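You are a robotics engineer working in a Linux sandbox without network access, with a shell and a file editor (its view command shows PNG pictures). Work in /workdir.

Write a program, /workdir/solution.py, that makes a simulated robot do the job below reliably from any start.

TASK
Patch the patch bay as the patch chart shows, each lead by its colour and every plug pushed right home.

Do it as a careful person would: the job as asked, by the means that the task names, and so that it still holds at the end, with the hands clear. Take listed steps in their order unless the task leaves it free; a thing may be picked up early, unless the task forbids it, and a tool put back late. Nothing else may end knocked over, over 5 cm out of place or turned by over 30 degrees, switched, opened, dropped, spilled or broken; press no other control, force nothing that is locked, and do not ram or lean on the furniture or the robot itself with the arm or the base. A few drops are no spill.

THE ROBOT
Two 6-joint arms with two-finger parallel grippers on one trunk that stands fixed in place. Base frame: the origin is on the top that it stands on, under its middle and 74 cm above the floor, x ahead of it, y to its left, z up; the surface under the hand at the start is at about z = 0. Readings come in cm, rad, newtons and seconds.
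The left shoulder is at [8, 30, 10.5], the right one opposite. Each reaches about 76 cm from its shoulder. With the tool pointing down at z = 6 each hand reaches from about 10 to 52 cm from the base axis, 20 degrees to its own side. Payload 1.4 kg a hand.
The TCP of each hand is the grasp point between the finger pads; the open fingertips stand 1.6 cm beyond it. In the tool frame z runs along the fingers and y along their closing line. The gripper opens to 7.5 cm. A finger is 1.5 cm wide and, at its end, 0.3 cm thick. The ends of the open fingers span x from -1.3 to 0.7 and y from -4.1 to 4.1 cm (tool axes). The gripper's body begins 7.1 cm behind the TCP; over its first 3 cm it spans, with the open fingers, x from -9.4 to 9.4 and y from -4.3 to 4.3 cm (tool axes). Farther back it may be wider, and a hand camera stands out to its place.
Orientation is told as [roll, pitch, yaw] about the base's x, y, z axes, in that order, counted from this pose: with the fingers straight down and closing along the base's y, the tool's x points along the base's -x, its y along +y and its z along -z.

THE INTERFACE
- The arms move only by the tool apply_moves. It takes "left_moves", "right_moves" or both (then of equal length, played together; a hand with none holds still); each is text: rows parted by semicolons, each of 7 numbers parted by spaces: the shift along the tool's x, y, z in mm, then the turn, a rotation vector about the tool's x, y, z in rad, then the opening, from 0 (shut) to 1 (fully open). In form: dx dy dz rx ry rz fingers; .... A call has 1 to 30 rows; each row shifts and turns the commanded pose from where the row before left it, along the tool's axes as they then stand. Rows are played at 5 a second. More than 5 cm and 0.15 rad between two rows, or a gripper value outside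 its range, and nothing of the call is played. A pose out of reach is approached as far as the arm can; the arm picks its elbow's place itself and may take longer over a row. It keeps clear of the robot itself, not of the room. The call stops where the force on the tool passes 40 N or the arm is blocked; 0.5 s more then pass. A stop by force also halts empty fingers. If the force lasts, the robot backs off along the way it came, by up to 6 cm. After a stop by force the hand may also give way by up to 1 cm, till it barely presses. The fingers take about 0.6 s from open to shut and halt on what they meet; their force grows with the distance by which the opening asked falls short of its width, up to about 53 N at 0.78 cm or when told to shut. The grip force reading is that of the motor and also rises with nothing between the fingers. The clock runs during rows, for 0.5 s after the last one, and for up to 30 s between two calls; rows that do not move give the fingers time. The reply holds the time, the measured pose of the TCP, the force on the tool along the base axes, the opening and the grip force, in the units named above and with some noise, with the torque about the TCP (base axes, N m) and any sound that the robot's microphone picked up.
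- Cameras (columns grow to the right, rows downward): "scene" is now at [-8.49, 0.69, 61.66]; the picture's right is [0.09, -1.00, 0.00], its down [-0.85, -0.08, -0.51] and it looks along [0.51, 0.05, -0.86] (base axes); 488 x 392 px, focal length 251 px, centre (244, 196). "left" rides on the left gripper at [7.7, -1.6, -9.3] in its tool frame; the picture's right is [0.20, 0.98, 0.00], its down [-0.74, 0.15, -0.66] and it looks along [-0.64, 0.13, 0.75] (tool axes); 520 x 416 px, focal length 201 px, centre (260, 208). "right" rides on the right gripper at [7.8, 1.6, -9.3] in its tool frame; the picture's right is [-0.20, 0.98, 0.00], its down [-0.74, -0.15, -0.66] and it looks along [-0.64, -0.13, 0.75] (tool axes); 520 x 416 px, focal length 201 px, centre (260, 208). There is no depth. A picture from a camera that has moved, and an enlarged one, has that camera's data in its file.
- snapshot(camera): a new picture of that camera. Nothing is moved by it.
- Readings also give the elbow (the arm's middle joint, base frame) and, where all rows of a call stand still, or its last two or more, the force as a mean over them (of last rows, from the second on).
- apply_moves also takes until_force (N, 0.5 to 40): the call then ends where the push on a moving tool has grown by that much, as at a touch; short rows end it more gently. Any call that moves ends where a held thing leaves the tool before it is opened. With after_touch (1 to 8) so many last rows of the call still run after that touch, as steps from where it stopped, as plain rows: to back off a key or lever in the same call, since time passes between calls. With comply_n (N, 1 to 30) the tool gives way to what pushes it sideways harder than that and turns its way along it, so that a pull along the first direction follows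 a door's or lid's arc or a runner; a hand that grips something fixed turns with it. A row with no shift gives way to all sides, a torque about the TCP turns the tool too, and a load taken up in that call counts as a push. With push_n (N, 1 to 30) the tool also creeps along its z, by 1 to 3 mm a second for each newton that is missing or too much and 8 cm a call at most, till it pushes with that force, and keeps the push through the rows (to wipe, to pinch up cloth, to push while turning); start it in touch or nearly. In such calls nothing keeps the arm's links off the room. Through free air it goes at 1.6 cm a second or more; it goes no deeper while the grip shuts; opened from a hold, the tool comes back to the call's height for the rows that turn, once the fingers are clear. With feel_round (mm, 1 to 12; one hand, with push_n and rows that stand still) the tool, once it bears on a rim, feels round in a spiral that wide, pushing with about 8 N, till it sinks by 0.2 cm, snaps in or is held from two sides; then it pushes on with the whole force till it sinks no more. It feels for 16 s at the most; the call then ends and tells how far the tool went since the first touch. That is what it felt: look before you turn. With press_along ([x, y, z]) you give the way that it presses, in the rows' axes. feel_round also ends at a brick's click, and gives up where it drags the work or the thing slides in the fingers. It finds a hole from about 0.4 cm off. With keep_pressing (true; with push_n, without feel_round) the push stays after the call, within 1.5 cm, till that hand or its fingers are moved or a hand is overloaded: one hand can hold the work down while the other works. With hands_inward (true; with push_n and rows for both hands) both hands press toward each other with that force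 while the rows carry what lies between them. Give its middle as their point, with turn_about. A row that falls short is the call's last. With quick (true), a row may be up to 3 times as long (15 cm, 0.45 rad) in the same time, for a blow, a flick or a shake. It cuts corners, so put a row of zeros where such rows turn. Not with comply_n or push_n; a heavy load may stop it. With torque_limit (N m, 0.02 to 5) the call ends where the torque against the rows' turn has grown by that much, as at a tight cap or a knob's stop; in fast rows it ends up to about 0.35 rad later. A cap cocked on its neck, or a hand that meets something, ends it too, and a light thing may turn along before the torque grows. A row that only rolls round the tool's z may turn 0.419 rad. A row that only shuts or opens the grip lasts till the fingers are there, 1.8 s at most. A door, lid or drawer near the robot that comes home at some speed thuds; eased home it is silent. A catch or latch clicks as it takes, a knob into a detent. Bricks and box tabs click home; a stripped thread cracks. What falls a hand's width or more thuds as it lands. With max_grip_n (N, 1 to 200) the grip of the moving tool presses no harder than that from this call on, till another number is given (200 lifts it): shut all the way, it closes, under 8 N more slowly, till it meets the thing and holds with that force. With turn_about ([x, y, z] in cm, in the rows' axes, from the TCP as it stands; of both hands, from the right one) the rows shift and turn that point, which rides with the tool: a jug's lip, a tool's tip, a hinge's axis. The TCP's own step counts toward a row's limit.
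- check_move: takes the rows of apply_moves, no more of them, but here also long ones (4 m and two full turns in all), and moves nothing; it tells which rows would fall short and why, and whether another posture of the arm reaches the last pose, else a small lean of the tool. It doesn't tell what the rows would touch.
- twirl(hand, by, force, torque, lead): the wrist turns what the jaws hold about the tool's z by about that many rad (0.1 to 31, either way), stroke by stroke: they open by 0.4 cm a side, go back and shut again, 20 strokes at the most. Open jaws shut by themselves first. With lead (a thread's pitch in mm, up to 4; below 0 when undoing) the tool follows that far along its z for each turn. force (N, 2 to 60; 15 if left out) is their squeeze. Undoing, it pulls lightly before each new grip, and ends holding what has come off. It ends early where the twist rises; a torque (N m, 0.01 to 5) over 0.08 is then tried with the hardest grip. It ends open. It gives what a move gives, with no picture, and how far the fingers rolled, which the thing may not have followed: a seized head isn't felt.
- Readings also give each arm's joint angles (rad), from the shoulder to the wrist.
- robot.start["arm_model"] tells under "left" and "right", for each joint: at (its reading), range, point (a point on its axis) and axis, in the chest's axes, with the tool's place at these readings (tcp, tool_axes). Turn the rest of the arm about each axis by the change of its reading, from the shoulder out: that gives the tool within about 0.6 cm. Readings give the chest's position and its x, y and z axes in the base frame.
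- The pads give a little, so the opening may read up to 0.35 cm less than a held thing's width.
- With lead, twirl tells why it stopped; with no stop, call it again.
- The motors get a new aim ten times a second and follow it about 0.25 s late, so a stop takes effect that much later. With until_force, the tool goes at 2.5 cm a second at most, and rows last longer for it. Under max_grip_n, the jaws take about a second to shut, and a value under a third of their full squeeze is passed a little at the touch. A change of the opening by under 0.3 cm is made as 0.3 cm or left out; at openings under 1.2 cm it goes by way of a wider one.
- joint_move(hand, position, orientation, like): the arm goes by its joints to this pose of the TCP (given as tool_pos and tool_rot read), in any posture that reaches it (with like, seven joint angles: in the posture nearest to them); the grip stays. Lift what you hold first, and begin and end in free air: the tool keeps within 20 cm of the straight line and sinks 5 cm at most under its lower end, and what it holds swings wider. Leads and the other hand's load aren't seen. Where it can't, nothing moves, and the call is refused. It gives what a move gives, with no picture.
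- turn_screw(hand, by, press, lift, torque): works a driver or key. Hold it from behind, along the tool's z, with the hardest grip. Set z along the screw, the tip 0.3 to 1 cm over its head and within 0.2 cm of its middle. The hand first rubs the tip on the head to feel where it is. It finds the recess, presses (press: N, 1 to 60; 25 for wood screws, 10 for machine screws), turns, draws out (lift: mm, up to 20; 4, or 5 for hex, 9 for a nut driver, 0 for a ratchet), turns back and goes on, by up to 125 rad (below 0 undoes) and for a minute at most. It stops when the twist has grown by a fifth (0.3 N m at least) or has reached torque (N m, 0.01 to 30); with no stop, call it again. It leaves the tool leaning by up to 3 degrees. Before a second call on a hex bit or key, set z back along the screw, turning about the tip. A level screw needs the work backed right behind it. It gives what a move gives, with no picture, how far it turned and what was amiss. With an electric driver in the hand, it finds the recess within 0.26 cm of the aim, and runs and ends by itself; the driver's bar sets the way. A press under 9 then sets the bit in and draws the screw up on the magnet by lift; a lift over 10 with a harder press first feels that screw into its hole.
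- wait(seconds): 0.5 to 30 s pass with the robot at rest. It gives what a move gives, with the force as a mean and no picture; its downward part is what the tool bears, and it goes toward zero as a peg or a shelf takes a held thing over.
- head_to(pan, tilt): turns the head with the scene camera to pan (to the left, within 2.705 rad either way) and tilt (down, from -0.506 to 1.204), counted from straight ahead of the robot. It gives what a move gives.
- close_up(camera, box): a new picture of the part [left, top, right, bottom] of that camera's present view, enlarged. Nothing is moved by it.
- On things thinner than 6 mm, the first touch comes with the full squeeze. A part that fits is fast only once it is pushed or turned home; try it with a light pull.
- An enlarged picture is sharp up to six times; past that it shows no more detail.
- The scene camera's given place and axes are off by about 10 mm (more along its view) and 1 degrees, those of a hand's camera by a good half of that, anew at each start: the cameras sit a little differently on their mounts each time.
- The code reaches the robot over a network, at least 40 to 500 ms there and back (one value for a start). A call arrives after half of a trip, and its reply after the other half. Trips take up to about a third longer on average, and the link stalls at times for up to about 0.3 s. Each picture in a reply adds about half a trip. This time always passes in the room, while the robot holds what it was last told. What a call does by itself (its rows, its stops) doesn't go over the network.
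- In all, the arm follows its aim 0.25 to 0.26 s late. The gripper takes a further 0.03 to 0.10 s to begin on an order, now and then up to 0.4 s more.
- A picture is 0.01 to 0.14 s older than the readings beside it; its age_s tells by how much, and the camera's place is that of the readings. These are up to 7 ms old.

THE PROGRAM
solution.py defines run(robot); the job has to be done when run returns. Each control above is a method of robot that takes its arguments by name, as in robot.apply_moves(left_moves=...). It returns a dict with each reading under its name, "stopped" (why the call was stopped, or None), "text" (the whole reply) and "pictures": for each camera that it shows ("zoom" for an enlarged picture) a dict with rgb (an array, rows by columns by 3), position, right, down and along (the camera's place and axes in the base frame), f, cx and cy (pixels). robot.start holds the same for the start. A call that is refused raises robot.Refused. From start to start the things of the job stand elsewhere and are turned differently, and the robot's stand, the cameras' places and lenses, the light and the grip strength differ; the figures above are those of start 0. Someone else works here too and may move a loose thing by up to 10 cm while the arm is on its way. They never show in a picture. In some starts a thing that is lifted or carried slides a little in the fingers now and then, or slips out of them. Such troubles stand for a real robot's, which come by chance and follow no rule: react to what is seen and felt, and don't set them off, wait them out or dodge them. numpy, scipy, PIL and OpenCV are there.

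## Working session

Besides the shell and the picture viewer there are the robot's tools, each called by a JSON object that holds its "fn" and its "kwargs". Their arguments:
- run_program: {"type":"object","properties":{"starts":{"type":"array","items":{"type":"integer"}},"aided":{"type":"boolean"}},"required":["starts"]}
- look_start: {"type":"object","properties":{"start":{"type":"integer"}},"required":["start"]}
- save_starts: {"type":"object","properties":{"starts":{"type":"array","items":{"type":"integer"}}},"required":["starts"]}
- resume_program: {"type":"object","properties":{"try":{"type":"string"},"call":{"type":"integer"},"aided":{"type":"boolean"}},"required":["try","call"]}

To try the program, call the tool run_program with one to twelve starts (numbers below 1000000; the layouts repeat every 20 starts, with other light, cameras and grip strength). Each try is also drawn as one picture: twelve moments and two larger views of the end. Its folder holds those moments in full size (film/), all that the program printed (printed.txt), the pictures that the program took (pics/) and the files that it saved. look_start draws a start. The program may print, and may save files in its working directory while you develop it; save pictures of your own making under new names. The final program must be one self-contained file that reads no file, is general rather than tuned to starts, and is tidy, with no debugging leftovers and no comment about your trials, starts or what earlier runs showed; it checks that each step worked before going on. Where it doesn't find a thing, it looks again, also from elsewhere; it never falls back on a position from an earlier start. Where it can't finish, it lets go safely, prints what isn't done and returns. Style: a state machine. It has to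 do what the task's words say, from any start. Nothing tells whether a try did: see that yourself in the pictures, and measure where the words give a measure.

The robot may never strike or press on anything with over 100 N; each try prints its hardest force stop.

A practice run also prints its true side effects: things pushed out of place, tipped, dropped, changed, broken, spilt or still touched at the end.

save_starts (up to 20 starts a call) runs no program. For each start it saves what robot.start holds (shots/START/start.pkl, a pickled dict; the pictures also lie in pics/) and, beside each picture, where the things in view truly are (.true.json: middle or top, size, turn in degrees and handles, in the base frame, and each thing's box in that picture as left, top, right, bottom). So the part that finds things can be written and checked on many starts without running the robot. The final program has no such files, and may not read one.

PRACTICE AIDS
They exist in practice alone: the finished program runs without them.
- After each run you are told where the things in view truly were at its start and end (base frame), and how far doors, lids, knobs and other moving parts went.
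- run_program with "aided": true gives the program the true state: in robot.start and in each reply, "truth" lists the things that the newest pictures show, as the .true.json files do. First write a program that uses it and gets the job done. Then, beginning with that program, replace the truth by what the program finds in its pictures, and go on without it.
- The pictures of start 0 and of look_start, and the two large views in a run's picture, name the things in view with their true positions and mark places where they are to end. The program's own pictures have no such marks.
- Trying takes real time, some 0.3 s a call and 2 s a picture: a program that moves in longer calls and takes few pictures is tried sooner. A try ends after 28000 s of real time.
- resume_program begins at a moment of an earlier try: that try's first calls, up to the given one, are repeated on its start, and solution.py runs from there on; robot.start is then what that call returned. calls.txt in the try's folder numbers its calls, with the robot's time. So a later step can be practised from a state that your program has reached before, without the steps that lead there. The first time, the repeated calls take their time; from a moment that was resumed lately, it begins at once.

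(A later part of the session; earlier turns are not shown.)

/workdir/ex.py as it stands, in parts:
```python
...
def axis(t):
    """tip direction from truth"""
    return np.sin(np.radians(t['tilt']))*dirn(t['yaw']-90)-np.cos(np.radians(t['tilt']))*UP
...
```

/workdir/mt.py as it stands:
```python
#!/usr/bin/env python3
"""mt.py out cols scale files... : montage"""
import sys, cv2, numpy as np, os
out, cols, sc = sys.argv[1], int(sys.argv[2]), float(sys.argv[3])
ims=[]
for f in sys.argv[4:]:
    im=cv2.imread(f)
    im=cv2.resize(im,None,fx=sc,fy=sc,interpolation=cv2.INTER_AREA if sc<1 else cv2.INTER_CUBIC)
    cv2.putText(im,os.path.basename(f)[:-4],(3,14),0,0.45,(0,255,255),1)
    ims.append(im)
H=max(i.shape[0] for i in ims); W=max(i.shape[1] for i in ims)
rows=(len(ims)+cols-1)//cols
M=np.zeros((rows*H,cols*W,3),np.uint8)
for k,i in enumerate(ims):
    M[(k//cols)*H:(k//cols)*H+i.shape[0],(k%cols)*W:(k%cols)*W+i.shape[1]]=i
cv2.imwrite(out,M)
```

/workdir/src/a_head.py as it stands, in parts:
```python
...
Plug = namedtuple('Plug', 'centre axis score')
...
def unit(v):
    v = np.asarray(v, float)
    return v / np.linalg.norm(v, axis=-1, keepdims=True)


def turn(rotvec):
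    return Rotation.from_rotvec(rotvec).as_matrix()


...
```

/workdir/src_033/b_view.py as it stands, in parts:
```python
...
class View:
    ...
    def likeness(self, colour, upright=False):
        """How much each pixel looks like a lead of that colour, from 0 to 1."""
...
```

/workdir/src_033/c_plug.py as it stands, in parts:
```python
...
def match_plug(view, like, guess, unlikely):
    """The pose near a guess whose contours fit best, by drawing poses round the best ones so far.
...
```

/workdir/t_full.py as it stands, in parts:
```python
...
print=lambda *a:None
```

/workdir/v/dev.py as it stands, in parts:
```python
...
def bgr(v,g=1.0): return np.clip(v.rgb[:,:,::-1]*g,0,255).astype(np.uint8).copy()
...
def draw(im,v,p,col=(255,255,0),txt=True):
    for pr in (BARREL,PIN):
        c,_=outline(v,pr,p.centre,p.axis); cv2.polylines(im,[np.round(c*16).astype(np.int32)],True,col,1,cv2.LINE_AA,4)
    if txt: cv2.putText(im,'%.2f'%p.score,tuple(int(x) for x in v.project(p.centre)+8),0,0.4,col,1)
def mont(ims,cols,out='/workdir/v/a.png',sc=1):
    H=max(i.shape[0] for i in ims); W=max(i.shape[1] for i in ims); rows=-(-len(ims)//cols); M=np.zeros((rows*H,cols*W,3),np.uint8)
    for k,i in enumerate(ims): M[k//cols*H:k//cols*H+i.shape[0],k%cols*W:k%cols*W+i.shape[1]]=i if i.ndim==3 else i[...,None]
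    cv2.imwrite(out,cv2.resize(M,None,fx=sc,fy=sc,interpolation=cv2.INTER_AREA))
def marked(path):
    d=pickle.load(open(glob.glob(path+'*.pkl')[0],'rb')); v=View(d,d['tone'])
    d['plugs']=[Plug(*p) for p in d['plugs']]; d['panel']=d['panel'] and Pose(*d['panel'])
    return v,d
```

```bash
cd /workdir; awk '/pic 120 /,/pic 160 /' runs/036_start61/log.txt | cut -c1-190 | head -120
```

```text
  pic 120 held
held [0.75 0.04 0.42] [16.17 -1.65] tip [ 2.03 -0.09  4.84] 0.33
===== AIM blue (0 1) 625.40
  mv 631.2 r [30.27  7.03 15.91] lag [ 0.02  0.07 -0.7 ] F [-2 -4  0] gap 1.24 stops so far: 1, the hardest at 40 N
follow 0.87 [ 0.04  0.   -0.13] 
  pic 121 held
held [0.74 0.03 0.45] [15.42 -1.63] tip [ 1.96 -0.1   4.89] 0.37
search 3 9.90 8.30 [ 0.01 -0.03  0.29] [-1.02  0.09  0.47]
  pic 122 panel
  mv 637.2 r [39.38 10.09 14.03] lag [ 0.21 -0.3  -0.65] F [-1 -2  0] gap 1.24 stops so far: 1, the hardest at 40 N
follow 0.87 [ 0.12  0.01 -0.22] 
  pic 123 held
held [0.75 0.02 0.42] [15.75 -1.55] tip [ 2.   -0.1   4.84] 0.34
===== ENTER blue (1 0) 637.20
follow 0.75 [-0.05 -0.02  0.11] 
  pic 124 jack
jack True 6.70 0.58 tip [2.6  4.27 2.96] root [2.25 3.81 5.91] skew [ 0.98  0.28 -0.  ]
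  mv 642.1 r [38.59  7.94 11.79] lag [ 0.15 -0.14  0.59] F [3 3 1] gap 1.24 stops so far: 1, the hardest at 40 N
follow 0.79 [ 0.   -0.03 -0.01] 
  pic 125 jack
jack True 7.30 0.01 tip [1.45 1.57 0.67] root [1.3  1.42 3.66] skew [ 1.08  0.21 -0.  ]
  mv 645.4 r [38.9   8.62 11.63] lag [ 0.02 -0.08  0.85] F [3 4 1] gap 1.24 stops so far: 1, the hardest at 40 N
follow 0.68 [-0.06  0.01  0.1 ] 
  pic 126 jack
jack True 7.10 0.10 tip [1.9  2.35 0.46] root [1.74 2.13 3.44] skew [ 1.02  0.57 -0.01]
  mv 649.0 r [38.38  7.78 12.89] lag [-0.18 -0.11 -0.5 ] F [2 2 0] gap 1.24 stops so far: 1, the hardest at 40 N
follow 0.76 [ 0.04 -0.03 -0.04] 
  pic 127 jack
jack True 8.10 0.09 tip [1.44 1.38 1.78] root [1.25 1.2  4.77] skew [ 1.19  0.11 -0.  ]
  mv 652.1 r [39.03  8.87 12.05] lag [-0.06  0.04  0.47] F [ 1  1 -1] gap 1.24 stops so far: 1, the hardest at 40 N
follow 0.78 [0.01 0.01 0.01] 
  pic 128 jack
jack True 6.90 0.04 tip [2.16 2.64 0.92] root [1.96 2.38 3.9 ] skew [ 1.08  0.44 -0.  ]
  mv 655.7 r [38.04  7.52 11.9 ] lag [0.12 0.21 0.45] F [0 0 0] gap 1.24 stops so far: 1, the hardest at 40 N
  mv 658.0 r [37.26  6.74 10.8 ] lag [-0.02 -0.04 -0.41] F [4 7 5] gap 1.24 stops so far: 1, the hardest at 40 N
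follow 0.79 [-0.1  -0.04  0.19] 
  pic 129 jack
jack True 7.20 0.16 tip [ 0.15 -0.04 -0.32] root [ 0.11 -0.06  2.68] skew [ 1.01  0.17 -0.  ]
  mv 660.7 r [37.23  6.64 13.57] lag [-0.02  0.02  0.57] F [-2 -2  1] gap 1.24 stops so far: 1, the hardest at 40 N
follow 0.80 [ 0.19  0.03 -0.32] 
  pic 130 held
held [0.91 0.05 0.18] [14.4  -1.58] tip [ 2.05 -0.08  4.63] 0.31
follow 0.79 [-0.08 -0.    0.14] 
  pic 131 jack
jack True 8.30 0.04 tip [0.15 0.06 2.66] root [-0.05 -0.07  5.65] skew [ 1.27  0.01 -0.  ]
  mv 664.9 r [39.82  9.57 11.95] lag [ 0.06 -0.06 -0.68] F [-3 -3  0] gap 1.24 stops so far: 1, the hardest at 40 N
follow 0.78 [-0.16 -0.05  0.28] 
  pic 132 jack
jack True 7.20 0.37 tip [2.7  3.71 1.18] root [2.4  3.33 4.14] skew [ 1.26  0.08 -0.  ]
  mv 668.7 r [40.11  9.38 10.96] lag [ 0.1  -0.2   0.26] F [1 2 1] gap 1.24 stops so far: 1, the hardest at 40 N
follow 0.78 [-0.2  -0.05  0.36] 
  pic 133 jack
jack True 7.30 0.14 tip [2.92 3.38 0.04] root [2.63 3.07 3.01] skew [ 1.04  0.18 -0.  ]
  mv 672.5 r [40.02  9.31 11.46] lag [ 0.08 -0.01 -0.09] F [4 5 0] gap 1.24 stops so far: 1, the hardest at 40 N
follow 0.79 [-0.22 -0.06  0.39] 
  pic 134 jack
jack True 6.60 0.20 tip [2.79 3.28 0.34] root [2.52 2.96 3.31] skew [ 0.75  0.36 -0.  ]
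  mv 676.3 r [40.05  9.31 12.47] lag [ 0.04 -0.03 -0.9 ] F [1 2 1] gap 1.24 stops so far: 1, the hardest at 40 N
follow 0.75 [-0.15 -0.05  0.29] 
  pic 135 jack
jack True 7.20 0.24 tip [2.93 3.43 1.61] root [2.6  3.05 4.56] skew [ 1.09  0.27 -0.  ]
  mv 680.0 r [40.01  9.31 12.39] lag [ 0.1  -0.02 -1.06] F [-3 -2  0] gap 1.24 stops so far: 1, the hardest at 40 N
  mv 682.2 r [38.02  7.09 10.79] lag [-0.42 -0.52 -0.67] F [6 7 4] gap 1.24 stops so far: 1, the hardest at 40 N
follow 0.72 [-0.23 -0.07  0.41] 
  pic 136 jack
jack True 7.20 0.30 tip [ 0.73  0.54 -0.14] root [0.64 0.46 2.86] skew [ 0.91  0.17 -0.  ]
  mv 684.9 r [38.17  7.29 13.26] lag [-0.16 -0.2   0.39] F [6 8 4] gap 1.24 stops so far: 1, the hardest at 40 N
follow 0.84 [-0.09 -0.05  0.21] 
  pic 137 held
held [0.82 0.01 0.32] [15.38 -1.24] tip [ 2.04 -0.09  4.75] 0.30
follow 0.76 [-0.05 -0.05  0.11] 
  pic 138 jack
jack True 7.30 0.09 tip [1.25 1.1  2.17] root [1.   0.74 5.14] skew [ 1.05  0.34 -0.  ]
  mv 689.6 r [39.68  9.49 12.42] lag [-0.02  0.19 -0.58] F [-1 -1  0] gap 1.24 stops so far: 1, the hardest at 40 N
follow 0.78 [-0.1  -0.03  0.19] 
  pic 139 jack
jack True 7.20 0.21 tip [2.92 3.42 1.46] root [2.6  3.06 4.42] skew [ 1.26  0.25 -0.  ]
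  mv 693.4 r [39.86  9.59 11.34] lag [-0.17 -0.06  0.15] F [-1 -2  0] gap 1.24 stops so far: 1, the hardest at 40 N
follow 0.78 [-0.07 -0.02  0.11] 
  pic 140 jack
jack True 7.30 0.09 tip [2.96 3.47 0.31] root [2.68 3.16 3.28] skew [ 1.1   0.22 -0.  ]
  mv 697.0 r [39.77  9.49 13.08] lag [-0.01 -0.01 -1.53] F [0 0 1] gap 1.24 stops so far: 1, the hardest at 40 N
follow 0.75 [-0.1  -0.03  0.18] 
  pic 141 jack
jack True 7.30 0.16 tip [2.89 3.63 2.18] root [2.56 3.22 5.13] skew [ 1.19  0.22 -0.  ]
  mv 700.7 r [39.93  9.47 11.57] lag [-0.01 -0.15 -0.11] F [1 1 1] gap 1.24 stops so far: 1, the hardest at 40 N
follow 0.81 [-0.13 -0.04  0.25] 
  pic 142 jack
jack True 7.30 0.18 tip [2.91 3.39 0.52] root [2.62 3.07 3.48] skew [ 1.1   0.22 -0.  ]
  mv 704.6 r [39.83  9.39 11.15] lag [ 0.03 -0.    0.38] F [1 3 1] gap 1.24 stops so far: 1, the hardest at 40 N
  mv 709.2 r [37.45  6.65 10.87] lag [-0.2  -0.13 -0.57] F [4 3 2] gap 1.24 stops so far: 1, the hardest at 40 N
follow 0.77 [-0.11 -0.04  0.2 ] 
  pic 143 jack
jack True 7.20 0.22 tip [ 0.19 -0.04 -0.2 ] root [ 0.12 -0.08  2.8 ] skew [ 0.93  0.06 -0.  ]
  mv 712.0 r [37.56  6.78 14.17] lag [-0.16 -0.2   0.04] F [0 0 0] gap 1.24 stops so far: 1, the hardest at 40 N
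follow 0.78 [-0.01 -0.02  0.01] 
  pic 144 held
held [0.79 0.   0.36] [15.29 -1.22] tip [ 2.01 -0.09  4.79] 0.30
follow 0.76 [-0.04 -0.03  0.08] 
  pic 145 jack
jack True 8.40 0.03 tip [0.58 0.36 3.09] root [0.37 0.14 6.07] skew [ 1.17  0.13 -0.  ]
  mv 716.6 r [39.45  9.39 11.47] lag [0.09 0.25 0.04] F [3 5 1] gap 1.24 stops so far: 1, the hardest at 40 N
follow 0.76 [-0.12 -0.04  0.21] 
  pic 146 jack
jack True 6.60 0.08 tip [2.56 3.13 0.31] root [2.29 2.82 3.29] skew [ 1.03  0.25 -0.  ]
  mv 720.4 r [39.71  9.44 12.74] lag [-0.02  0.07 -1.12] F [0 2 1] gap 1.24 stops so far: 1, the hardest at 40 N
follow 0.76 [-0.06 -0.02  0.1 ] 
  pic 147 jack
jack True 6.60 0.17 tip [2.85 3.42 1.66] root [2.53 3.05 4.62] skew [ 1.07  0.27 -0.  ]
  mv 724.1 r [39.87  9.51 12.56] lag [-0.07 -0.08 -0.98] F [-2 -2  0] gap 1.24 stops so far: 1, the hardest at 40 N
follow 0.76 [-0.09 -0.03  0.17] 
  pic 148 jack
jack True 6.60 0.11 tip [2.97 3.59 1.56] root [2.63 3.21 4.52] skew [ 1.17  0.15 -0.  ]
  mv 726.5 r [39.88  9.51 12.57] lag [ 0.01 -0.16 -1.07] F [-1 -1  0] gap 1.24 right hand out of reach, approached as far as the arm can: row 1 (row 1: joint 4 at its end (1 is at the should
SETBACK ENTER a move was cut short: out of reach
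===== RECOVER blue (1 0) 726.50
  mv 727.5 l [26.31 29.82 31.86] lag [-0.24  0.04  0.1 ] F [-1 -1 -5] gap 2.51 stops so far: 1, the hardest at 40 N
  mv 728.5 r [39.82  9.53 12.78] lag [ 0.04 -0.01 -0.09] F [-2 -3  1] gap 1.24 stops so far: 1, the hardest at 40 N
===== AIM blue (1 0) 728.50
  mv 730.7 r [30.51  7.09 14.87] lag [-0.46 -0.24  0.85] F [4 6 2] gap 1.24 stops so far: 1, the hardest at 40 N
```

```bash
cd /workdir; rm -f v/a.png; python mt.py v/a.png 4 0.75 runs/036_start61/m{121,123,124,125,126,127,128,130,133,140,153,160}_*.jpg
```

```text
(no output)
```

View /workdir/v/a.png

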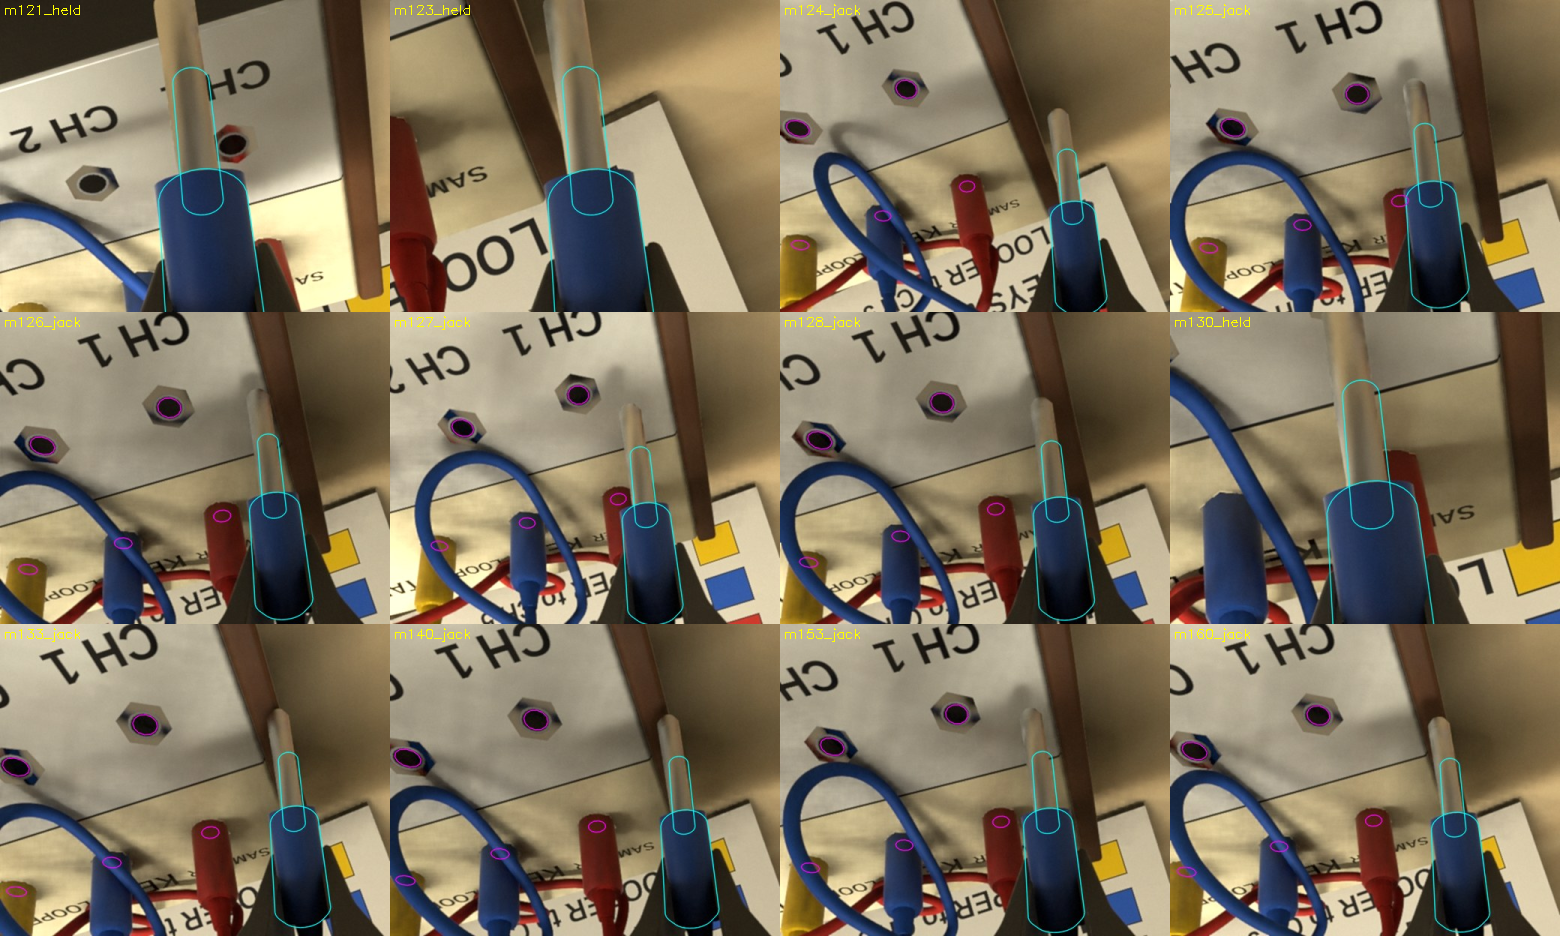

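```bash
cd /workdir; awk '/pic 112 /,/pic 121 /' runs/036_start61/log.txt | cut -c1-210; grep -n "hardest" runs/036_start61/log.txt | head -2 | cut -c1-400; cat src/c_plug.py
```

```text
  pic 112 jack
jack True 6.60 0.08 tip [-0.04  0.01  0.75] root [-0.02  0.01  3.75] skew [ 1.37  0.18 -0.  ]
  mv 579.6 r [41.45  2.48 10.21] lag [-0.04 -0.09  0.2 ] F [6 7 3] gap 1.24 stops so far: 1, the hardest at 40 N
follow 0.99 [-0.11 -0.02  0.22] 
  pic 113 jack
jack True 6.70 0.06 tip [ 0.08  0.04 -0.97] root [0.07 0.03 2.03] skew [ 1.41  0.16 -0.  ]
===== PRESS blue (0 1) 579.60
  mv 583.9 r [41.16  2.58  8.88] lag [-2.65 -2.27 -5.22] F [-3 -4 11] gap 1.24 stops so far: 1, the hardest at 40 N
follow 0.95 [-0.16 -0.01  0.19] 
  pic 114 jack
jack True 8.50 0.46 tip [ 0.03  0.06 -1.98] root [0.04 0.02 1.02] skew [ 1.82 -0.38  0.01]
press 14  1.08 1.96
  mv 588.0 r [41.    2.54  7.69] lag [-3.73 -2.88 -6.63] F [-4 -5 16] gap 1.24 heard: snap stops so far: 1, the hardest at 40 N
follow 0.73 [-0.09 -0.05  0.03] 
  pic 115 jack
jack True 8.40 0.17 tip [ 0.04  0.04 -3.09] root [ 0.02  0.02 -0.09] skew [ 1.94 -0.84  0.01]
press 18 snap 2.19 3.07
===== RELEASE blue (0 1) 588.00
  mv 591.0 r [41.26  2.62  8.06] lag [-0.26 -0.08 -0.37] F [-3 -4 -1] gap 1.24 stops so far: 1, the hardest at 40 N
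  mv 592.1 r [41.29  2.55  8.25] lag [-0.29 -0.01 -0.56] F [2 2 2] gap 2.43 stops so far: 1, the hardest at 40 N
released 2.32
  mv 593.9 r [39.91  2.28 14.94] lag [-0.11  0.11  0.79] F [ 1 -1 -2] gap 2.46 stops so far: 1, the hardest at 40 N
===== OFFER blue (0 1) 593.90
  mv 597.3 r [ 28.94 -27.85  20.21] lag [-0.42 -0.2  -0.25] F [2 1 2] gap 2.46 stops so far: 1, the hardest at 40 N
meeting [26.  -3.  13.5] 85
  mv 601.9 l [26.05 -2.87 12.86] lag [-0.11 -0.45  0.73] F [-3  2 -1] gap 0.51 stops so far: 1, the hardest at 40 N
===== TAKE blue (0 1) 601.90
  mv 606.0 r [ 25.78 -10.31  16.66] lag [-0.18  0.3  -0.4 ] F [ 1 -1  2] gap 6.05 stops so far: 1, the hardest at 40 N
sight (0.83 0.81 0.53 0.55) [ 0.12  0.73 -1.18] [ 0.09  0.55 -0.83]
  pic 116 offer
offer [-3.5   0.02  5.2 ] [ 0.2  -0.08  0.98]
  mv 609.0 r [26.16 -6.79 15.59] lag [-0.45  0.16 -0.14] F [3 0 2] gap 5.05 stops so far: 1, the hardest at 40 N
sight (0.84 0.84 0.84 0.83) [0.21 0.41 0.25] [ 0.11  0.59 -0.8 ]
  pic 117 offer
offer [-1.71 -0.04  2.53] [ 0.38 -0.01  0.92]
  mv 611.4 r [26.28 -4.47 15.92] lag [0.39 0.46 0.43] F [-1 -4 -1] gap 5.05 stops so far: 1, the hardest at 40 N
sight (0.80 0.80 0.83 0.76) [ 0.08 -0.05  0.07] [ 0.12  0.59 -0.8 ]
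  pic 118 offer
offer [-0.24 -0.21  0.64] [ 0.41 -0.02  0.91]
  mv 613.6 r [26.3  -4.45 16.39] lag [0.36 0.27 0.77] F [ 1 -1 -2] gap 5.05 stops so far: 1, the hardest at 40 N
sight (0.80 0.81 0.81 0.84) [ 0.09  0.04 -0.  ] [ 0.14  0.63 -0.77]
  pic 119 offer
offer [ 0.17 -0.24  0.9 ] [ 0.37 -0.02  0.93]
  mv 616.2 r [26.46 -4.32 16.69] lag [0.11 0.09 0.39] F [ 1 -1  0] gap 1.30 stops so far: 1, the hardest at 40 N
  mv 617.5 l [26.1  -3.07 13.22] lag [-0.12 -0.18  0.16] F [-3  3  0] gap 2.51 stops so far: 1, the hardest at 40 N
  mv 619.3 l [26.38  3.87 13.67] lag [-0.51  0.35 -0.35] F [ 1 -3  3] gap 2.51 stops so far: 1, the hardest at 40 N
  mv 625.4 l [26.04 29.87 32.1 ] lag [-0.17  0.12 -0.08] F [0 0 3] gap 2.51 stops so far: 1, the hardest at 40 N
follow 0.84 [ 0.37 -0.02 -0.21] MOVED
  pic 120 held
held [0.75 0.04 0.42] [16.17 -1.65] tip [ 2.03 -0.09  4.84] 0.33
===== AIM blue (0 1) 625.40
  mv 631.2 r [30.27  7.03 15.91] lag [ 0.02  0.07 -0.7 ] F [-2 -4  0] gap 1.24 stops so far: 1, the hardest at 40 N
follow 0.87 [ 0.04  0.   -0.13] 
  pic 121 held
117:  mv 142.0 r [ 35.14 -32.12   2.12] lag [ 0.4   0.2  -1.47] F [-2  0  1] gap 0.00 stops so far: 1, the hardest at 40 N stopped in row 1 (right hand): the force on the tool passed its limit at 40 N (the readings are from after the stop); the commanded pose is now the measured one
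118:  mv 143.3 r [ 35.41 -32.12   2.18] lag [-0.27  0.   -0.06] F [1 0 0] gap 3.51 stops so far: 1, the hardest at 40 N
# ---------------------------------------------------------------- plugs

def plug_scores(view, like, centres, axes, apart):
    """How well the picture shows a plug at each centre (rows) with each axis (columns).

    `apart` is how far a background of the plug's own colour counts against it.
    """
    sight = unit(centres - view.eye)[:, None]
    across = np.cross(axes[None], sight)
    sine = np.maximum(np.linalg.norm(across, axis=-1, keepdims=True), 0.3)
    across = across / sine
    rim = BARREL_RADIUS * np.sqrt(1 - np.minimum(sine, 1) ** 2) / sine

    def pixels(along, side, beyond=0):
        along, side = (x.ravel() for x in np.meshgrid(along, side))
        along = along + np.sign(along) * beyond
        return view.project(centres[:, None, None] + along[..., None] * axes[None, :, None]
                            + side[:, None] * across[:, :, None])

    def edge(inner, outer):
        step = np.linalg.norm(sample(view.logs, inner) - sample(view.logs, outer), axis=-1)
        return (sample(like, inner) * ramp(step, 0.08, 0.35)).mean(axis=-1)

    body = np.linspace(-1.3, 1.3, 5)
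    filled = sample(like, pixels(body, [-0.3, 0, 0.3])).mean(axis=-1)
    sides = [edge(pixels(body, [0.5 * s]), pixels(body, [0.92 * s])) for s in (-1, 1)]
    ends = edge(pixels([-1.35, 1.35], [-0.45, 0.45]), pixels([-1.9, 1.9], [-0.55, 0.55], 0.6 * rim))
    cable = sample(like, pixels([-2.0, -2.4, -2.8], [0], rim)).mean(axis=-1)
    pin = [2.2, 2.7, 3.2, 3.7]
    metal = sample(view.logs, pixels(pin, [-0.15, 0.15], 0.6 * rim))
    beside = sample(view.logs, pixels(pin, [-0.6, 0.6], 0.6 * rim))
    stands_out = ramp(np.linalg.norm(metal - beside, axis=-1), 0.1, 0.5).mean(axis=-1)
    coloured = sample(like, pixels(pin, [-0.15, 0, 0.15], rim)).mean(axis=-1)
    barrel = filled * (0.3 * (sides[0] + sides[1]) + 0.2 * np.minimum(*sides) + 0.2 * ends)
    ahead, behind = (sample(like, pixels([s], np.linspace(-1.2, 1.2, 9), rim)).max(axis=-1) for s in (5.5, -5.5))
    around = [sample(like, pixels(body, [-1.15, 1.15])).mean(axis=-1),
              sample(like, pixels([-2.4, -2.9], [-0.6, 0.6], rim)).mean(axis=-1)]
    alone = (1 - apart * around[0]) * (1 - apart * around[1])
    return barrel * alone * (0.55 + 0.2 * cable + 0.17 * stands_out - 0.2 * coloured + 0.08 * (behind - ahead))


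def find_plugs(view, colour, point, normal, axes, allowed, least=0.4, apart=0.7):
    """Plugs whose barrels lie in a plane, best first. `allowed` tells where to look in it."""
    like = view.likeness(colour)
    scale = view.f / np.linalg.norm(point - view.eye)
    width = max(2, int(0.5 * scale))
    solid = (cv2.blur(like, (width, width)) > 0.7) & (apart * cv2.blur(like, (7 * width, 7 * width)) < 0.5)
    stride = max(1, int(0.14 * scale))
    uv = np.argwhere(solid[::stride, ::stride])[:, ::-1] * stride
    centres = view.on_plane(uv, point, normal)
    centres = centres[allowed(centres) & ((centres - view.eye) @ view.axes[2] > 0)]
    if not len(centres):
        return []
    scores = np.vstack([plug_scores(view, like, centres[i:i + 200], axes, apart)
                        for i in range(0, len(centres), 200)])
    found = []
    for i in np.argsort(-scores.max(axis=1)):
        if scores[i].max() < least:
            break
        if all(np.linalg.norm(centres[i] - other.centre) > 1.3 + abs(unit(centres[i] - other.centre) @ other.axis)
               for other in found):
            found.append(Plug(centres[i], axes[scores[i].argmax()], float(scores[i].max())))
    return found


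def outline(view, profile, centre, axis):
    """Corners and outward normals of a round part's convex outline in a picture."""
    a = unit(np.cross(axis, centre - view.eye))
    angles = np.linspace(0, 2 * np.pi, 32, endpoint=False)[:, None]
    ring = np.cos(angles) * a + np.sin(angles) * np.cross(axis, a)
    uv = view.project(np.vstack([centre + along * axis + radius * ring for along, radius in profile]))
    corners = uv[cv2.convexHull(uv.astype(np.float32), returnPoints=False).ravel()]
    edges = unit(np.roll(corners, -1, axis=0) - corners)
    normals = edges[:, ::-1] * [1, -1]
    return corners, normals * np.sign(np.sum(normals * (corners - corners.mean(axis=0))))


def outline_points(view, profile, centre, axis, count):
    """Evenly spaced points of that outline, with their normals."""
    corners, normals = outline(view, profile, centre, axis)
    sides = np.roll(corners, -1, axis=0) - corners
    lengths = np.linalg.norm(sides, axis=1)
    ends = np.cumsum(lengths)
    places = np.linspace(0, ends[-1], count, endpoint=False)
    side = np.searchsorted(ends, places, side='right')
    return corners[side] + (places - ends[side] + lengths[side])[:, None] * unit(sides)[side], normals[side]


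def barrel_edges(view, like, plug, reach, held):
    """The barrel's edge in a picture, within `reach` cm of the plug's outline, and how much of it was sought."""
    points, normals = outline_points(view, BARREL, plug.centre, plug.axis, 260 if held else 130)
    scale = view.f / np.linalg.norm(plug.centre - view.eye)
    front = view.project(plug.centre + BARREL_HALF * plug.axis)
    ahead = unit(front - view.project(plug.centre))
    # The rim of the shaded rear face doesn't stand out, and fingers hide the sides of a held barrel.
    sought = (normals @ ahead > -0.5) | (plug.axis @ unit(plug.centre - view.eye) < 0.25)
    if held:
        sought &= (front - points) @ ahead < 0.6 * scale
    points, normals = points[sought], normals[sought]
    offsets = np.arange(-reach * scale - 1, reach * scale + 1.01, 0.5)
    lines = points[:, None] + offsets[:, None] * normals[:, None]
    smooth = cv2.GaussianBlur(view.rgb, (0, 0), 1.0)
    near, far = normals[:, None], max(2.5, 0.1 * scale) * normals[:, None]
    slope = np.linalg.norm(sample(smooth, lines + near) - sample(smooth, lines - near), axis=-1)
    step = np.linalg.norm(sample(view.logs, lines + far) - sample(view.logs, lines - far), axis=-1)
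    inside = sample(like, lines - far)
    worth = inside * ramp(step, 0.08, 0.3) * (1.1 - sample(like, lines + far))
    worth = cv2.GaussianBlur(worth.astype(np.float32), (0, 0), 3.0, sigmaY=0.6)
    merit = slope * worth * np.exp(-0.5 * (offsets / (reach * scale + 1)) ** 2)
    peak = (slope[:, 1:-1] >= slope[:, :-2]) & (slope[:, 1:-1] > slope[:, 2:])
    best = 1 + np.argmax(merit[:, 1:-1] * peak, axis=1)
    rows = np.arange(len(points))
    before, at, after = (slope[rows, best + k] for k in (-1, 0, 1))
    fine = np.clip(0.25 * (before - after) / np.minimum(before - 2 * at + after, -1e-6), -0.5, 0.5)
    good = peak[rows, best - 1] & (inside[rows, best] > 0.4) & (step[rows, best] > 0.12)
    edges = points + (offsets[best] + fine)[:, None] * normals
    return edges[good & np.all((edges > 3) & (edges < view.size - 4), axis=1)], len(points)


def fit_plug(view, like, guess, doubt, reaches=(0.4, 0.25, 0.12, 0.08), held=False):
    """Fits the barrel's outline. `doubt` is the guess's error in cm and rad.

    The score is the share of the outline that the picture bears out.
    """
    scale = view.f / np.linalg.norm(guess.centre - view.eye)
    a = unit(np.cross(guess.axis, guess.centre - view.eye))
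    tilts = np.array([a, np.cross(guess.axis, a)])

    def plug(x, score=0.0):
        return Plug(guess.centre + x[:3], unit(guess.axis + x[3:] @ tilts), score)

    def misses(x, points):
        corners, normals = outline(view, BARREL, *plug(x)[:2])
        return np.max(points @ normals.T - np.sum(corners * normals, axis=1), axis=1) / scale

    def residuals(x, points, noise):
        return np.r_[0.4 * np.arctan(misses(x, points) / noise), x[:3] / doubt[0], x[3:] / doubt[1]]

    x = np.zeros(5)
    for reach in reaches:
        points, sought = barrel_edges(view, like, plug(x), reach, held)
        if len(points) < 20:
            return plug(x)
        x = least_squares(residuals, x, args=(points, reach / 4), x_scale=[1, 1, 1, 0.3, 0.3], max_nfev=25).x
    return plug(x, float(np.sum(np.abs(misses(x, points)) < 0.04) / sought))


def tip_worths(view, root, axes, swings):
    """How well a picture shows the pin's end for each axis from its root (rows), shifted sideways (columns)."""
    smooth = cv2.GaussianBlur(view.grey, (0, 0), 1.0)
    middle = axes[len(axes) // 2]
    tip = view.project(root + PIN_LENGTH * middle)
    scale = view.f / np.linalg.norm(root + PIN_LENGTH * middle - view.eye)
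    ahead = unit(tip - view.project(root))
    shifts = (view.project(root + PIN_LENGTH * (middle + swings)) - tip)[:, None]

    def edges(points, normals):
        reach = max(1.5, 0.03 * scale) * normals
        step = sample(smooth, points + shifts + reach) - sample(smooth, points + shifts - reach)
        return np.maximum(np.tanh(step / 0.12), 0.6 * np.tanh(-step / 0.25)).mean(axis=1)

    worths = []
    for axis in axes:
        points, normals = outline_points(view, PIN, root - BARREL_HALF * axis, axis, 150)
        short = ((points @ ahead).max() - points @ ahead) / scale
        end, side = normals @ ahead > 0.35, (np.abs(normals @ ahead) < 0.35) & (short < 0.8)
        worths.append(0.6 * edges(points[end], normals[end]) + 0.4 * edges(points[side], normals[side])
                      - 0.3 * edges(points[side] + 0.8 * scale * ahead, normals[side]))
    return np.array(worths)


def aim_at_tip(views, plug, spread):
    """The plug with its axis through the pin's tip, and how clearly pictures from one place show that tip.

    The barrel's outline hardly tells how the plug leans toward the camera; the pin's length does.
    """
    root = plug.centre + BARREL_HALF * plug.axis
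    aside = unit(np.cross(plug.axis, root - views[-1].eye))
    leans = np.linspace(-2.5 * spread, 2.5 * spread, 61)
    axes = turn(leans[:, None] * aside) @ plug.axis
    swings = np.linspace(-spread, spread, 41)[:, None] * aside
    worths = np.mean([tip_worths(view, root, axes, swings) for view in views], axis=0)
    i, j = np.unravel_index(np.argmax(worths - 0.03 * (leans[:, None] / spread) ** 2), worths.shape)
    axis = unit(axes[i] + swings[j])
    return Plug(root - BARREL_HALF * axis, axis, float(worths[i, j]))


def contour_worths(view, like, logs, centres, axes, width):
    """How well a picture shows the sides, rims and tip of a plug at each pose, with edges `width` cm wide."""
    back = unit(view.eye - centres)
    facing = np.sum(back * axes, axis=1, keepdims=True)
    near = unit(back - facing * axes)
    frames = np.stack([axes, near, np.cross(axes, near)], axis=1)

    def pixels(along, radius, degrees):
        along, angle = (x.ravel() for x in np.meshgrid(along, np.radians(degrees)))
        points = np.column_stack([along, radius * np.cos(angle), radius * np.sin(angle)])
        return view.project(centres[:, None] + points @ frames)

    def edge(points, further):
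        normals = unit(further - points)[..., ::-1] * [1, -1] * width * scale
        step = np.linalg.norm(sample(logs, points + normals) - sample(logs, points - normals), axis=-1)
        return np.tanh(step / 0.25).mean(axis=1)

    def sides(along, radius):
        return edge(pixels(along, radius, [-87, 87]), pixels(along + 0.1, radius, [-87, 87]))

    def rim(along, radius, degrees):
        degrees = np.r_[degrees, np.negative(degrees)]
        return edge(pixels([along], radius, degrees), pixels([along], radius, degrees + 3))

    scale = view.f / np.linalg.norm(centres[0] - view.eye)
    face, body = ramp(facing[:, 0], -0.05, 0.05), np.linspace(-1.2, 1.3, 8)
    tip = rim(TIP - 0.05, 0.26, [135, 165]) * face + rim(TIP - 0.05, 0.26, [15, 45]) * (1 - face)
    colour = ramp(sample(like, pixels(body[1::2], BARREL_RADIUS, [-45, 0, 45])).mean(axis=1), 0, 0.7)
    return colour * (0.33 * sides(body, BARREL_RADIUS) + 0.15 * sides(np.linspace(2.4, TIP - 0.3, 6), PIN_RADIUS)
                     + 0.13 * rim(BARREL_HALF, BARREL_RADIUS, [10, 30, 50, 70]) + 0.12 * tip
                     + 0.12 * rim(BARREL_HALF, BARREL_RADIUS, np.where(face[0] > 0.5, [105, 120, 135, 145], [20, 40, 60, 80]))
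                     + 0.15 * rim(0.09 - BARREL_HALF, 0.62, np.where(face[0] > 0.5, [25, 40, 55, 70], [110, 125, 140, 155])))


def match_plug(view, like, guess, unlikely):
    """The pose near a guess whose contours fit best, by drawing poses round the best ones so far.

    `unlikely` gives a cost for centres and axes.
    """
    sight = unit(guess.centre - view.eye)
    aside = unit(np.cross(guess.axis, sight))
    shifts = np.array([0.15 * aside, 0.3 * np.cross(sight, aside), 0.6 * sight])
    tilts = np.array([0.08 * aside, 0.2 * np.cross(guess.axis, aside)])
    scale = view.f / np.linalg.norm(guess.centre - view.eye)
    random, mean, spread = np.random.default_rng(0), np.zeros(5), np.eye(5)
    for width in (0.16, 0.12, 0.09, 0.07, 0.05, 0.04):
        logs = cv2.GaussianBlur(view.logs, (0, 0), 0.5 * width * scale)
        for _ in range(2):
            draws = np.vstack([mean, random.multivariate_normal(mean, spread, 300)])
            centres, axes = guess.centre + draws[:, :3] @ shifts, unit(guess.axis + draws[:, 3:] @ tilts)
            worths = contour_worths(view, like, logs, centres, axes, width) - unlikely(centres, axes)
            best = np.argsort(-worths)[:30]
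            mean, spread = draws[best].mean(axis=0), 1.5 * np.cov(draws[best].T)
    return Plug(centres[best[0]], axes[best[0]], float(worths[best[0]]))
```

```bash
cd /workdir; rm -f v/a.png; python mt.py v/a.png 4 0.75 runs/036_start61/m{113,114,115,116,117,118,119,120}_*.jpg
```

```text
(no output)
```

View /workdir/v/a.png

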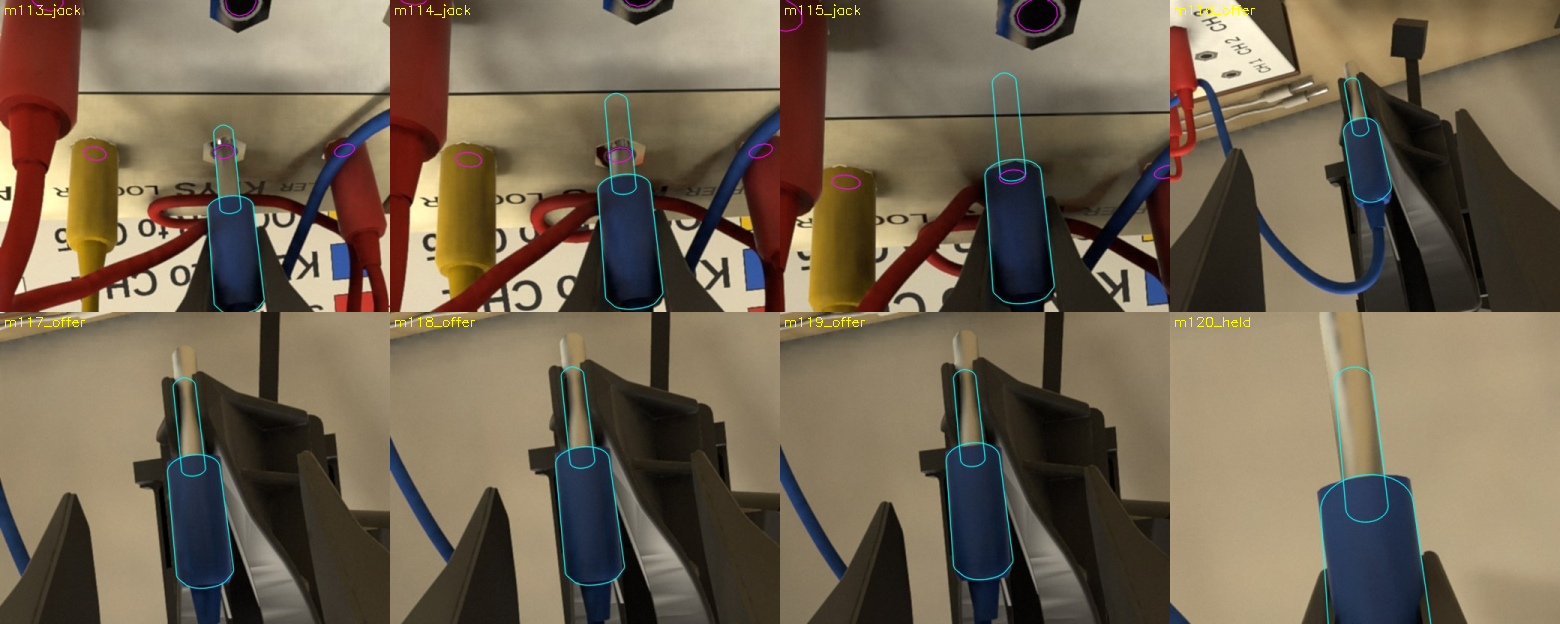

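```bash
cd /workdir; cat v/dev.py; python - <<'EOF'
import re,glob
for d in sorted(glob.glob('runs/03[3-7]_start*')):
    L=open(d+'/log.txt').read().split('\n'); out=[]; last=None; st=''; pic=0; first=None
    for l in L:
        if l.startswith('====='): st=l.split()[1]; col=l.split()[2]; first=None
        if l.startswith('  pic'): pic=l.split()[1]
        if l.startswith('sight') and first is None: first=[float(x) for x in re.findall(r'-?\d+\.?\d*',l.split('[')[2])]
        if l.startswith('offer'): last=[float(x) for x in re.findall(r'-?\d+\.?\d*',l)]
        if l.startswith('held') and st=='TAKE':
            v=[float(x) for x in re.findall(r'-?\d+\.?\d*',l)]
            import math
            out.append('#%s%s v%.0f o%.0f h%.0f s%.2f'%(pic,col[0],math.degrees(math.acos(-first[2])),math.degrees(math.atan2(last[3],last[5])),v[3],v[-1]))
    print(d[5:],' | '.join(out))
EOF
```

```text
import glob,json,sys,time,pickle,os
for f in sorted(glob.glob('/workdir/src/[a-y]_*.py')): exec(compile(open(f).read(),f,'exec'))
np.set_printoptions(precision=2,suppress=True,linewidth=200)
def load(path):
    path=path[:-4] if path.endswith('.png') else path
    d=json.load(open(path+'.json')); d['rgb']=cv2.imread(path+'.png')[:,:,::-1].copy(); return d
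def bgr(v,g=1.0): return np.clip(v.rgb[:,:,::-1]*g,0,255).astype(np.uint8).copy()
def ip(p): return tuple(int(round(x*16)) for x in p)
def draw(im,v,p,col=(255,255,0),txt=True):
    for pr in (BARREL,PIN):
        c,_=outline(v,pr,p.centre,p.axis); cv2.polylines(im,[np.round(c*16).astype(np.int32)],True,col,1,cv2.LINE_AA,4)
    if txt: cv2.putText(im,'%.2f'%p.score,tuple(int(x) for x in v.project(p.centre)+8),0,0.4,col,1)
def mont(ims,cols,out='/workdir/v/a.png',sc=1):
    H=max(i.shape[0] for i in ims); W=max(i.shape[1] for i in ims); rows=-(-len(ims)//cols); M=np.zeros((rows*H,cols*W,3),np.uint8)
    for k,i in enumerate(ims): M[k//cols*H:k//cols*H+i.shape[0],k%cols*W:k%cols*W+i.shape[1]]=i if i.ndim==3 else i[...,None]
    cv2.imwrite(out,cv2.resize(M,None,fx=sc,fy=sc,interpolation=cv2.INTER_AREA))
def marked(path):
    d=pickle.load(open(glob.glob(path+'*.pkl')[0],'rb')); v=View(d,d['tone'])
    d['plugs']=[Plug(*p) for p in d['plugs']]; d['panel']=d['panel'] and Pose(*d['panel'])
    return v,d
033_start20 #17b v14 o27 h29 s0.67 | #49b v16 o27 h27 s0.68 | #68r v14 o25 h28 s0.57 | #94r v16 o26 h26 s0.64 | #156g v18 o29 h27 s0.81 | #189y v16 o27 h26 s0.99 | #215y v18 o26 h26 s0.98 | #233w v16 o26 h26 s0.75
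033_start21 #16y v18 o26 h27 s0.88 | #35y v11 o35 h33 s0.81 | #54b v16 o23 h30 s0.89 | #74b v16 o26 h27 s0.93 | #93r v20 o21 h29 s0.91 | #118r v18 o26 h27 s0.50 | #138g v22 o27 h28 s0.95 | #157g v18 o27 h28 s0.97 | #249w v20 o28 h28 s0.92
033_start30 #12y v20 o27 h25 s0.83 | #35y v18 o32 h29 s0.58 | #74g v18 o27 h27 s0.68 | #102r v16 o26 h26 s0.48
033_start33 #12y v11 o27 h26 s0.67 | #43y v22 o25 h27 s0.74 | #65r v11 o31 h29 s0.64 | #93b v11 o21 h28 s0.69 | #111w v18 o29 h29 s0.62
034_start41 #16y v16 o31 h29 s0.92 | #34y v20 o26 h27 s0.76 | #52r v26 o25 h31 s0.63 | #74r v16 o31 h31 s0.73
034_start44 
034_start49 #12y v16 o36 h46 s0.71
034_start54 #11r v11 o32 h26 s0.59 | #38r v18 o26 h25 s0.91 | #69y v18 o26 h26 s0.97
035_start42 
035_start44 
035_start45 
035_start49 
036_start52 #12y v14 o30 h28 s0.95 | #30y v14 o32 h30 s0.89 | #49g v18 o25 h30 s0.97 | #75w v18 o22 h28 s0.79 | #91w v22 o25 h26 s0.51
036_start55 #17g v16 o28 h28 s0.81 | #34g v16 o34 h32 s0.94 | #52r v32 o23 h35 s0.51 | #76r v16 o30 h30 s0.62 | #95y v16 o32 h30 s0.73 | #128y v16 o26 h22 s0.43 | #152y v14 o26 h24 s0.64
036_start61 #27y v11 o31 h30 s0.97 | #49y v16 o26 h26 s0.99 | #67r v18 o22 h34 s0.72 | #85r v20 o23 h26 s0.78 | #103b v18 o23 h28 s0.87 | #120b v34 o22 h16 s0.33 | #218b v20 o27 h27 s0.98 | #246g v22 o27 h24 s0.96
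036_start69 #11y v11 o31 h31 s0.71 | #28y v20 o27 h29 s0.66 | #46g v16 o31 h30 s0.84 | #63g v31 o26 h41 s0.86 | #83b v8 o30 h31 s0.78 | #106b v18 o31 h31 s0.46 | #129r v14 o34 h34 s0.78 | #153r v11 o34 h30 s0.43
037_start50 #12r v14 o26 h26 s0.47
037_start51 #12r v18 o17 h25 s0.31
037_start53 #12y v18 o29 h43 s0.72
037_start56 #12y v14 o31 h30 s0.83
```

```bash
cd /workdir; cat > v/t29.py <<'EOF'
exec(open('/workdir/v/dev.py').read())
note=mark=lambda *a,**k:None
import re
ims=[]
for path in ['runs/036_start61/m116','runs/036_start61/m117','runs/036_start61/m119']:
    v,d=marked(path); g=Plug(*d['guess']); like=v.likeness(d['colour'],upright=True); p=d['plugs'][0]
    print(path,g.axis,p.axis)
    sight=unit(p.centre-v.eye); aside=unit(np.cross(p.axis,sight)); im=bgr(v,1.3)
    for a in (-36,-28,-20,-12,0,10):
        ax=turn(np.radians(a)*aside)@p.axis
        f=match_plug(v,like,Plug(p.centre,ax,0),lambda c,x:60*(1-x@ax))
        print(a,round(np.degrees(np.arccos(-f.axis[2]))),round(f.score,3),f.centre-p.centre)
        if a in(-28,-20,20): draw(im,v,f,(255,255,0) if a==-20 else (0,255,0))
    ims.append(im)
mont(ims,3)
EOF
rm -f v/a.png; python v/t29.py
```

```text
runs/036_start61/m116 [-0.02  0.28 -0.96] [ 0.09  0.55 -0.83]
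-36 2 0.765 [0.19 0.8  0.02]
-28 7 0.731 [ 0.35  2.01 -0.16]
-20 14 0.819 [ 0.2   1.18 -0.06]
-12 22 0.806 [ 0.19  1.05 -0.05]
0 34 0.799 [ 0.04 -0.27  0.06]
10 43 0.833 [-0.2  -1.36  0.18]
runs/036_start61/m117 [ 0.09  0.55 -0.83] [ 0.11  0.59 -0.8 ]
-36 2 0.771 [ 0.01 -0.01 -0.03]
-28 9 0.789 [-0.07 -0.41  0.02]
-20 17 0.88 [-0.03 -0.2   0.02]
-12 25 0.83 [0.02 0.05 0.04]
0 37 0.864 [-0.02 -0.06 -0.01]
10 46 0.887 [-0.11 -0.69 -0.13]
runs/036_start61/m119 [ 0.12  0.59 -0.8 ] [ 0.14  0.63 -0.77]
-36 4 0.827 [-0.07 -0.31 -0.01]
-28 13 0.837 [-0.01  0.01  0.14]
-20 19 0.872 [-0.11 -0.38  0.07]
-12 28 0.861 [ 0.01 -0.07  0.09]
0 40 0.901 [-0.04 -0.24  0.01]
10 50 0.914 [-0.17 -0.87 -0.11]
```

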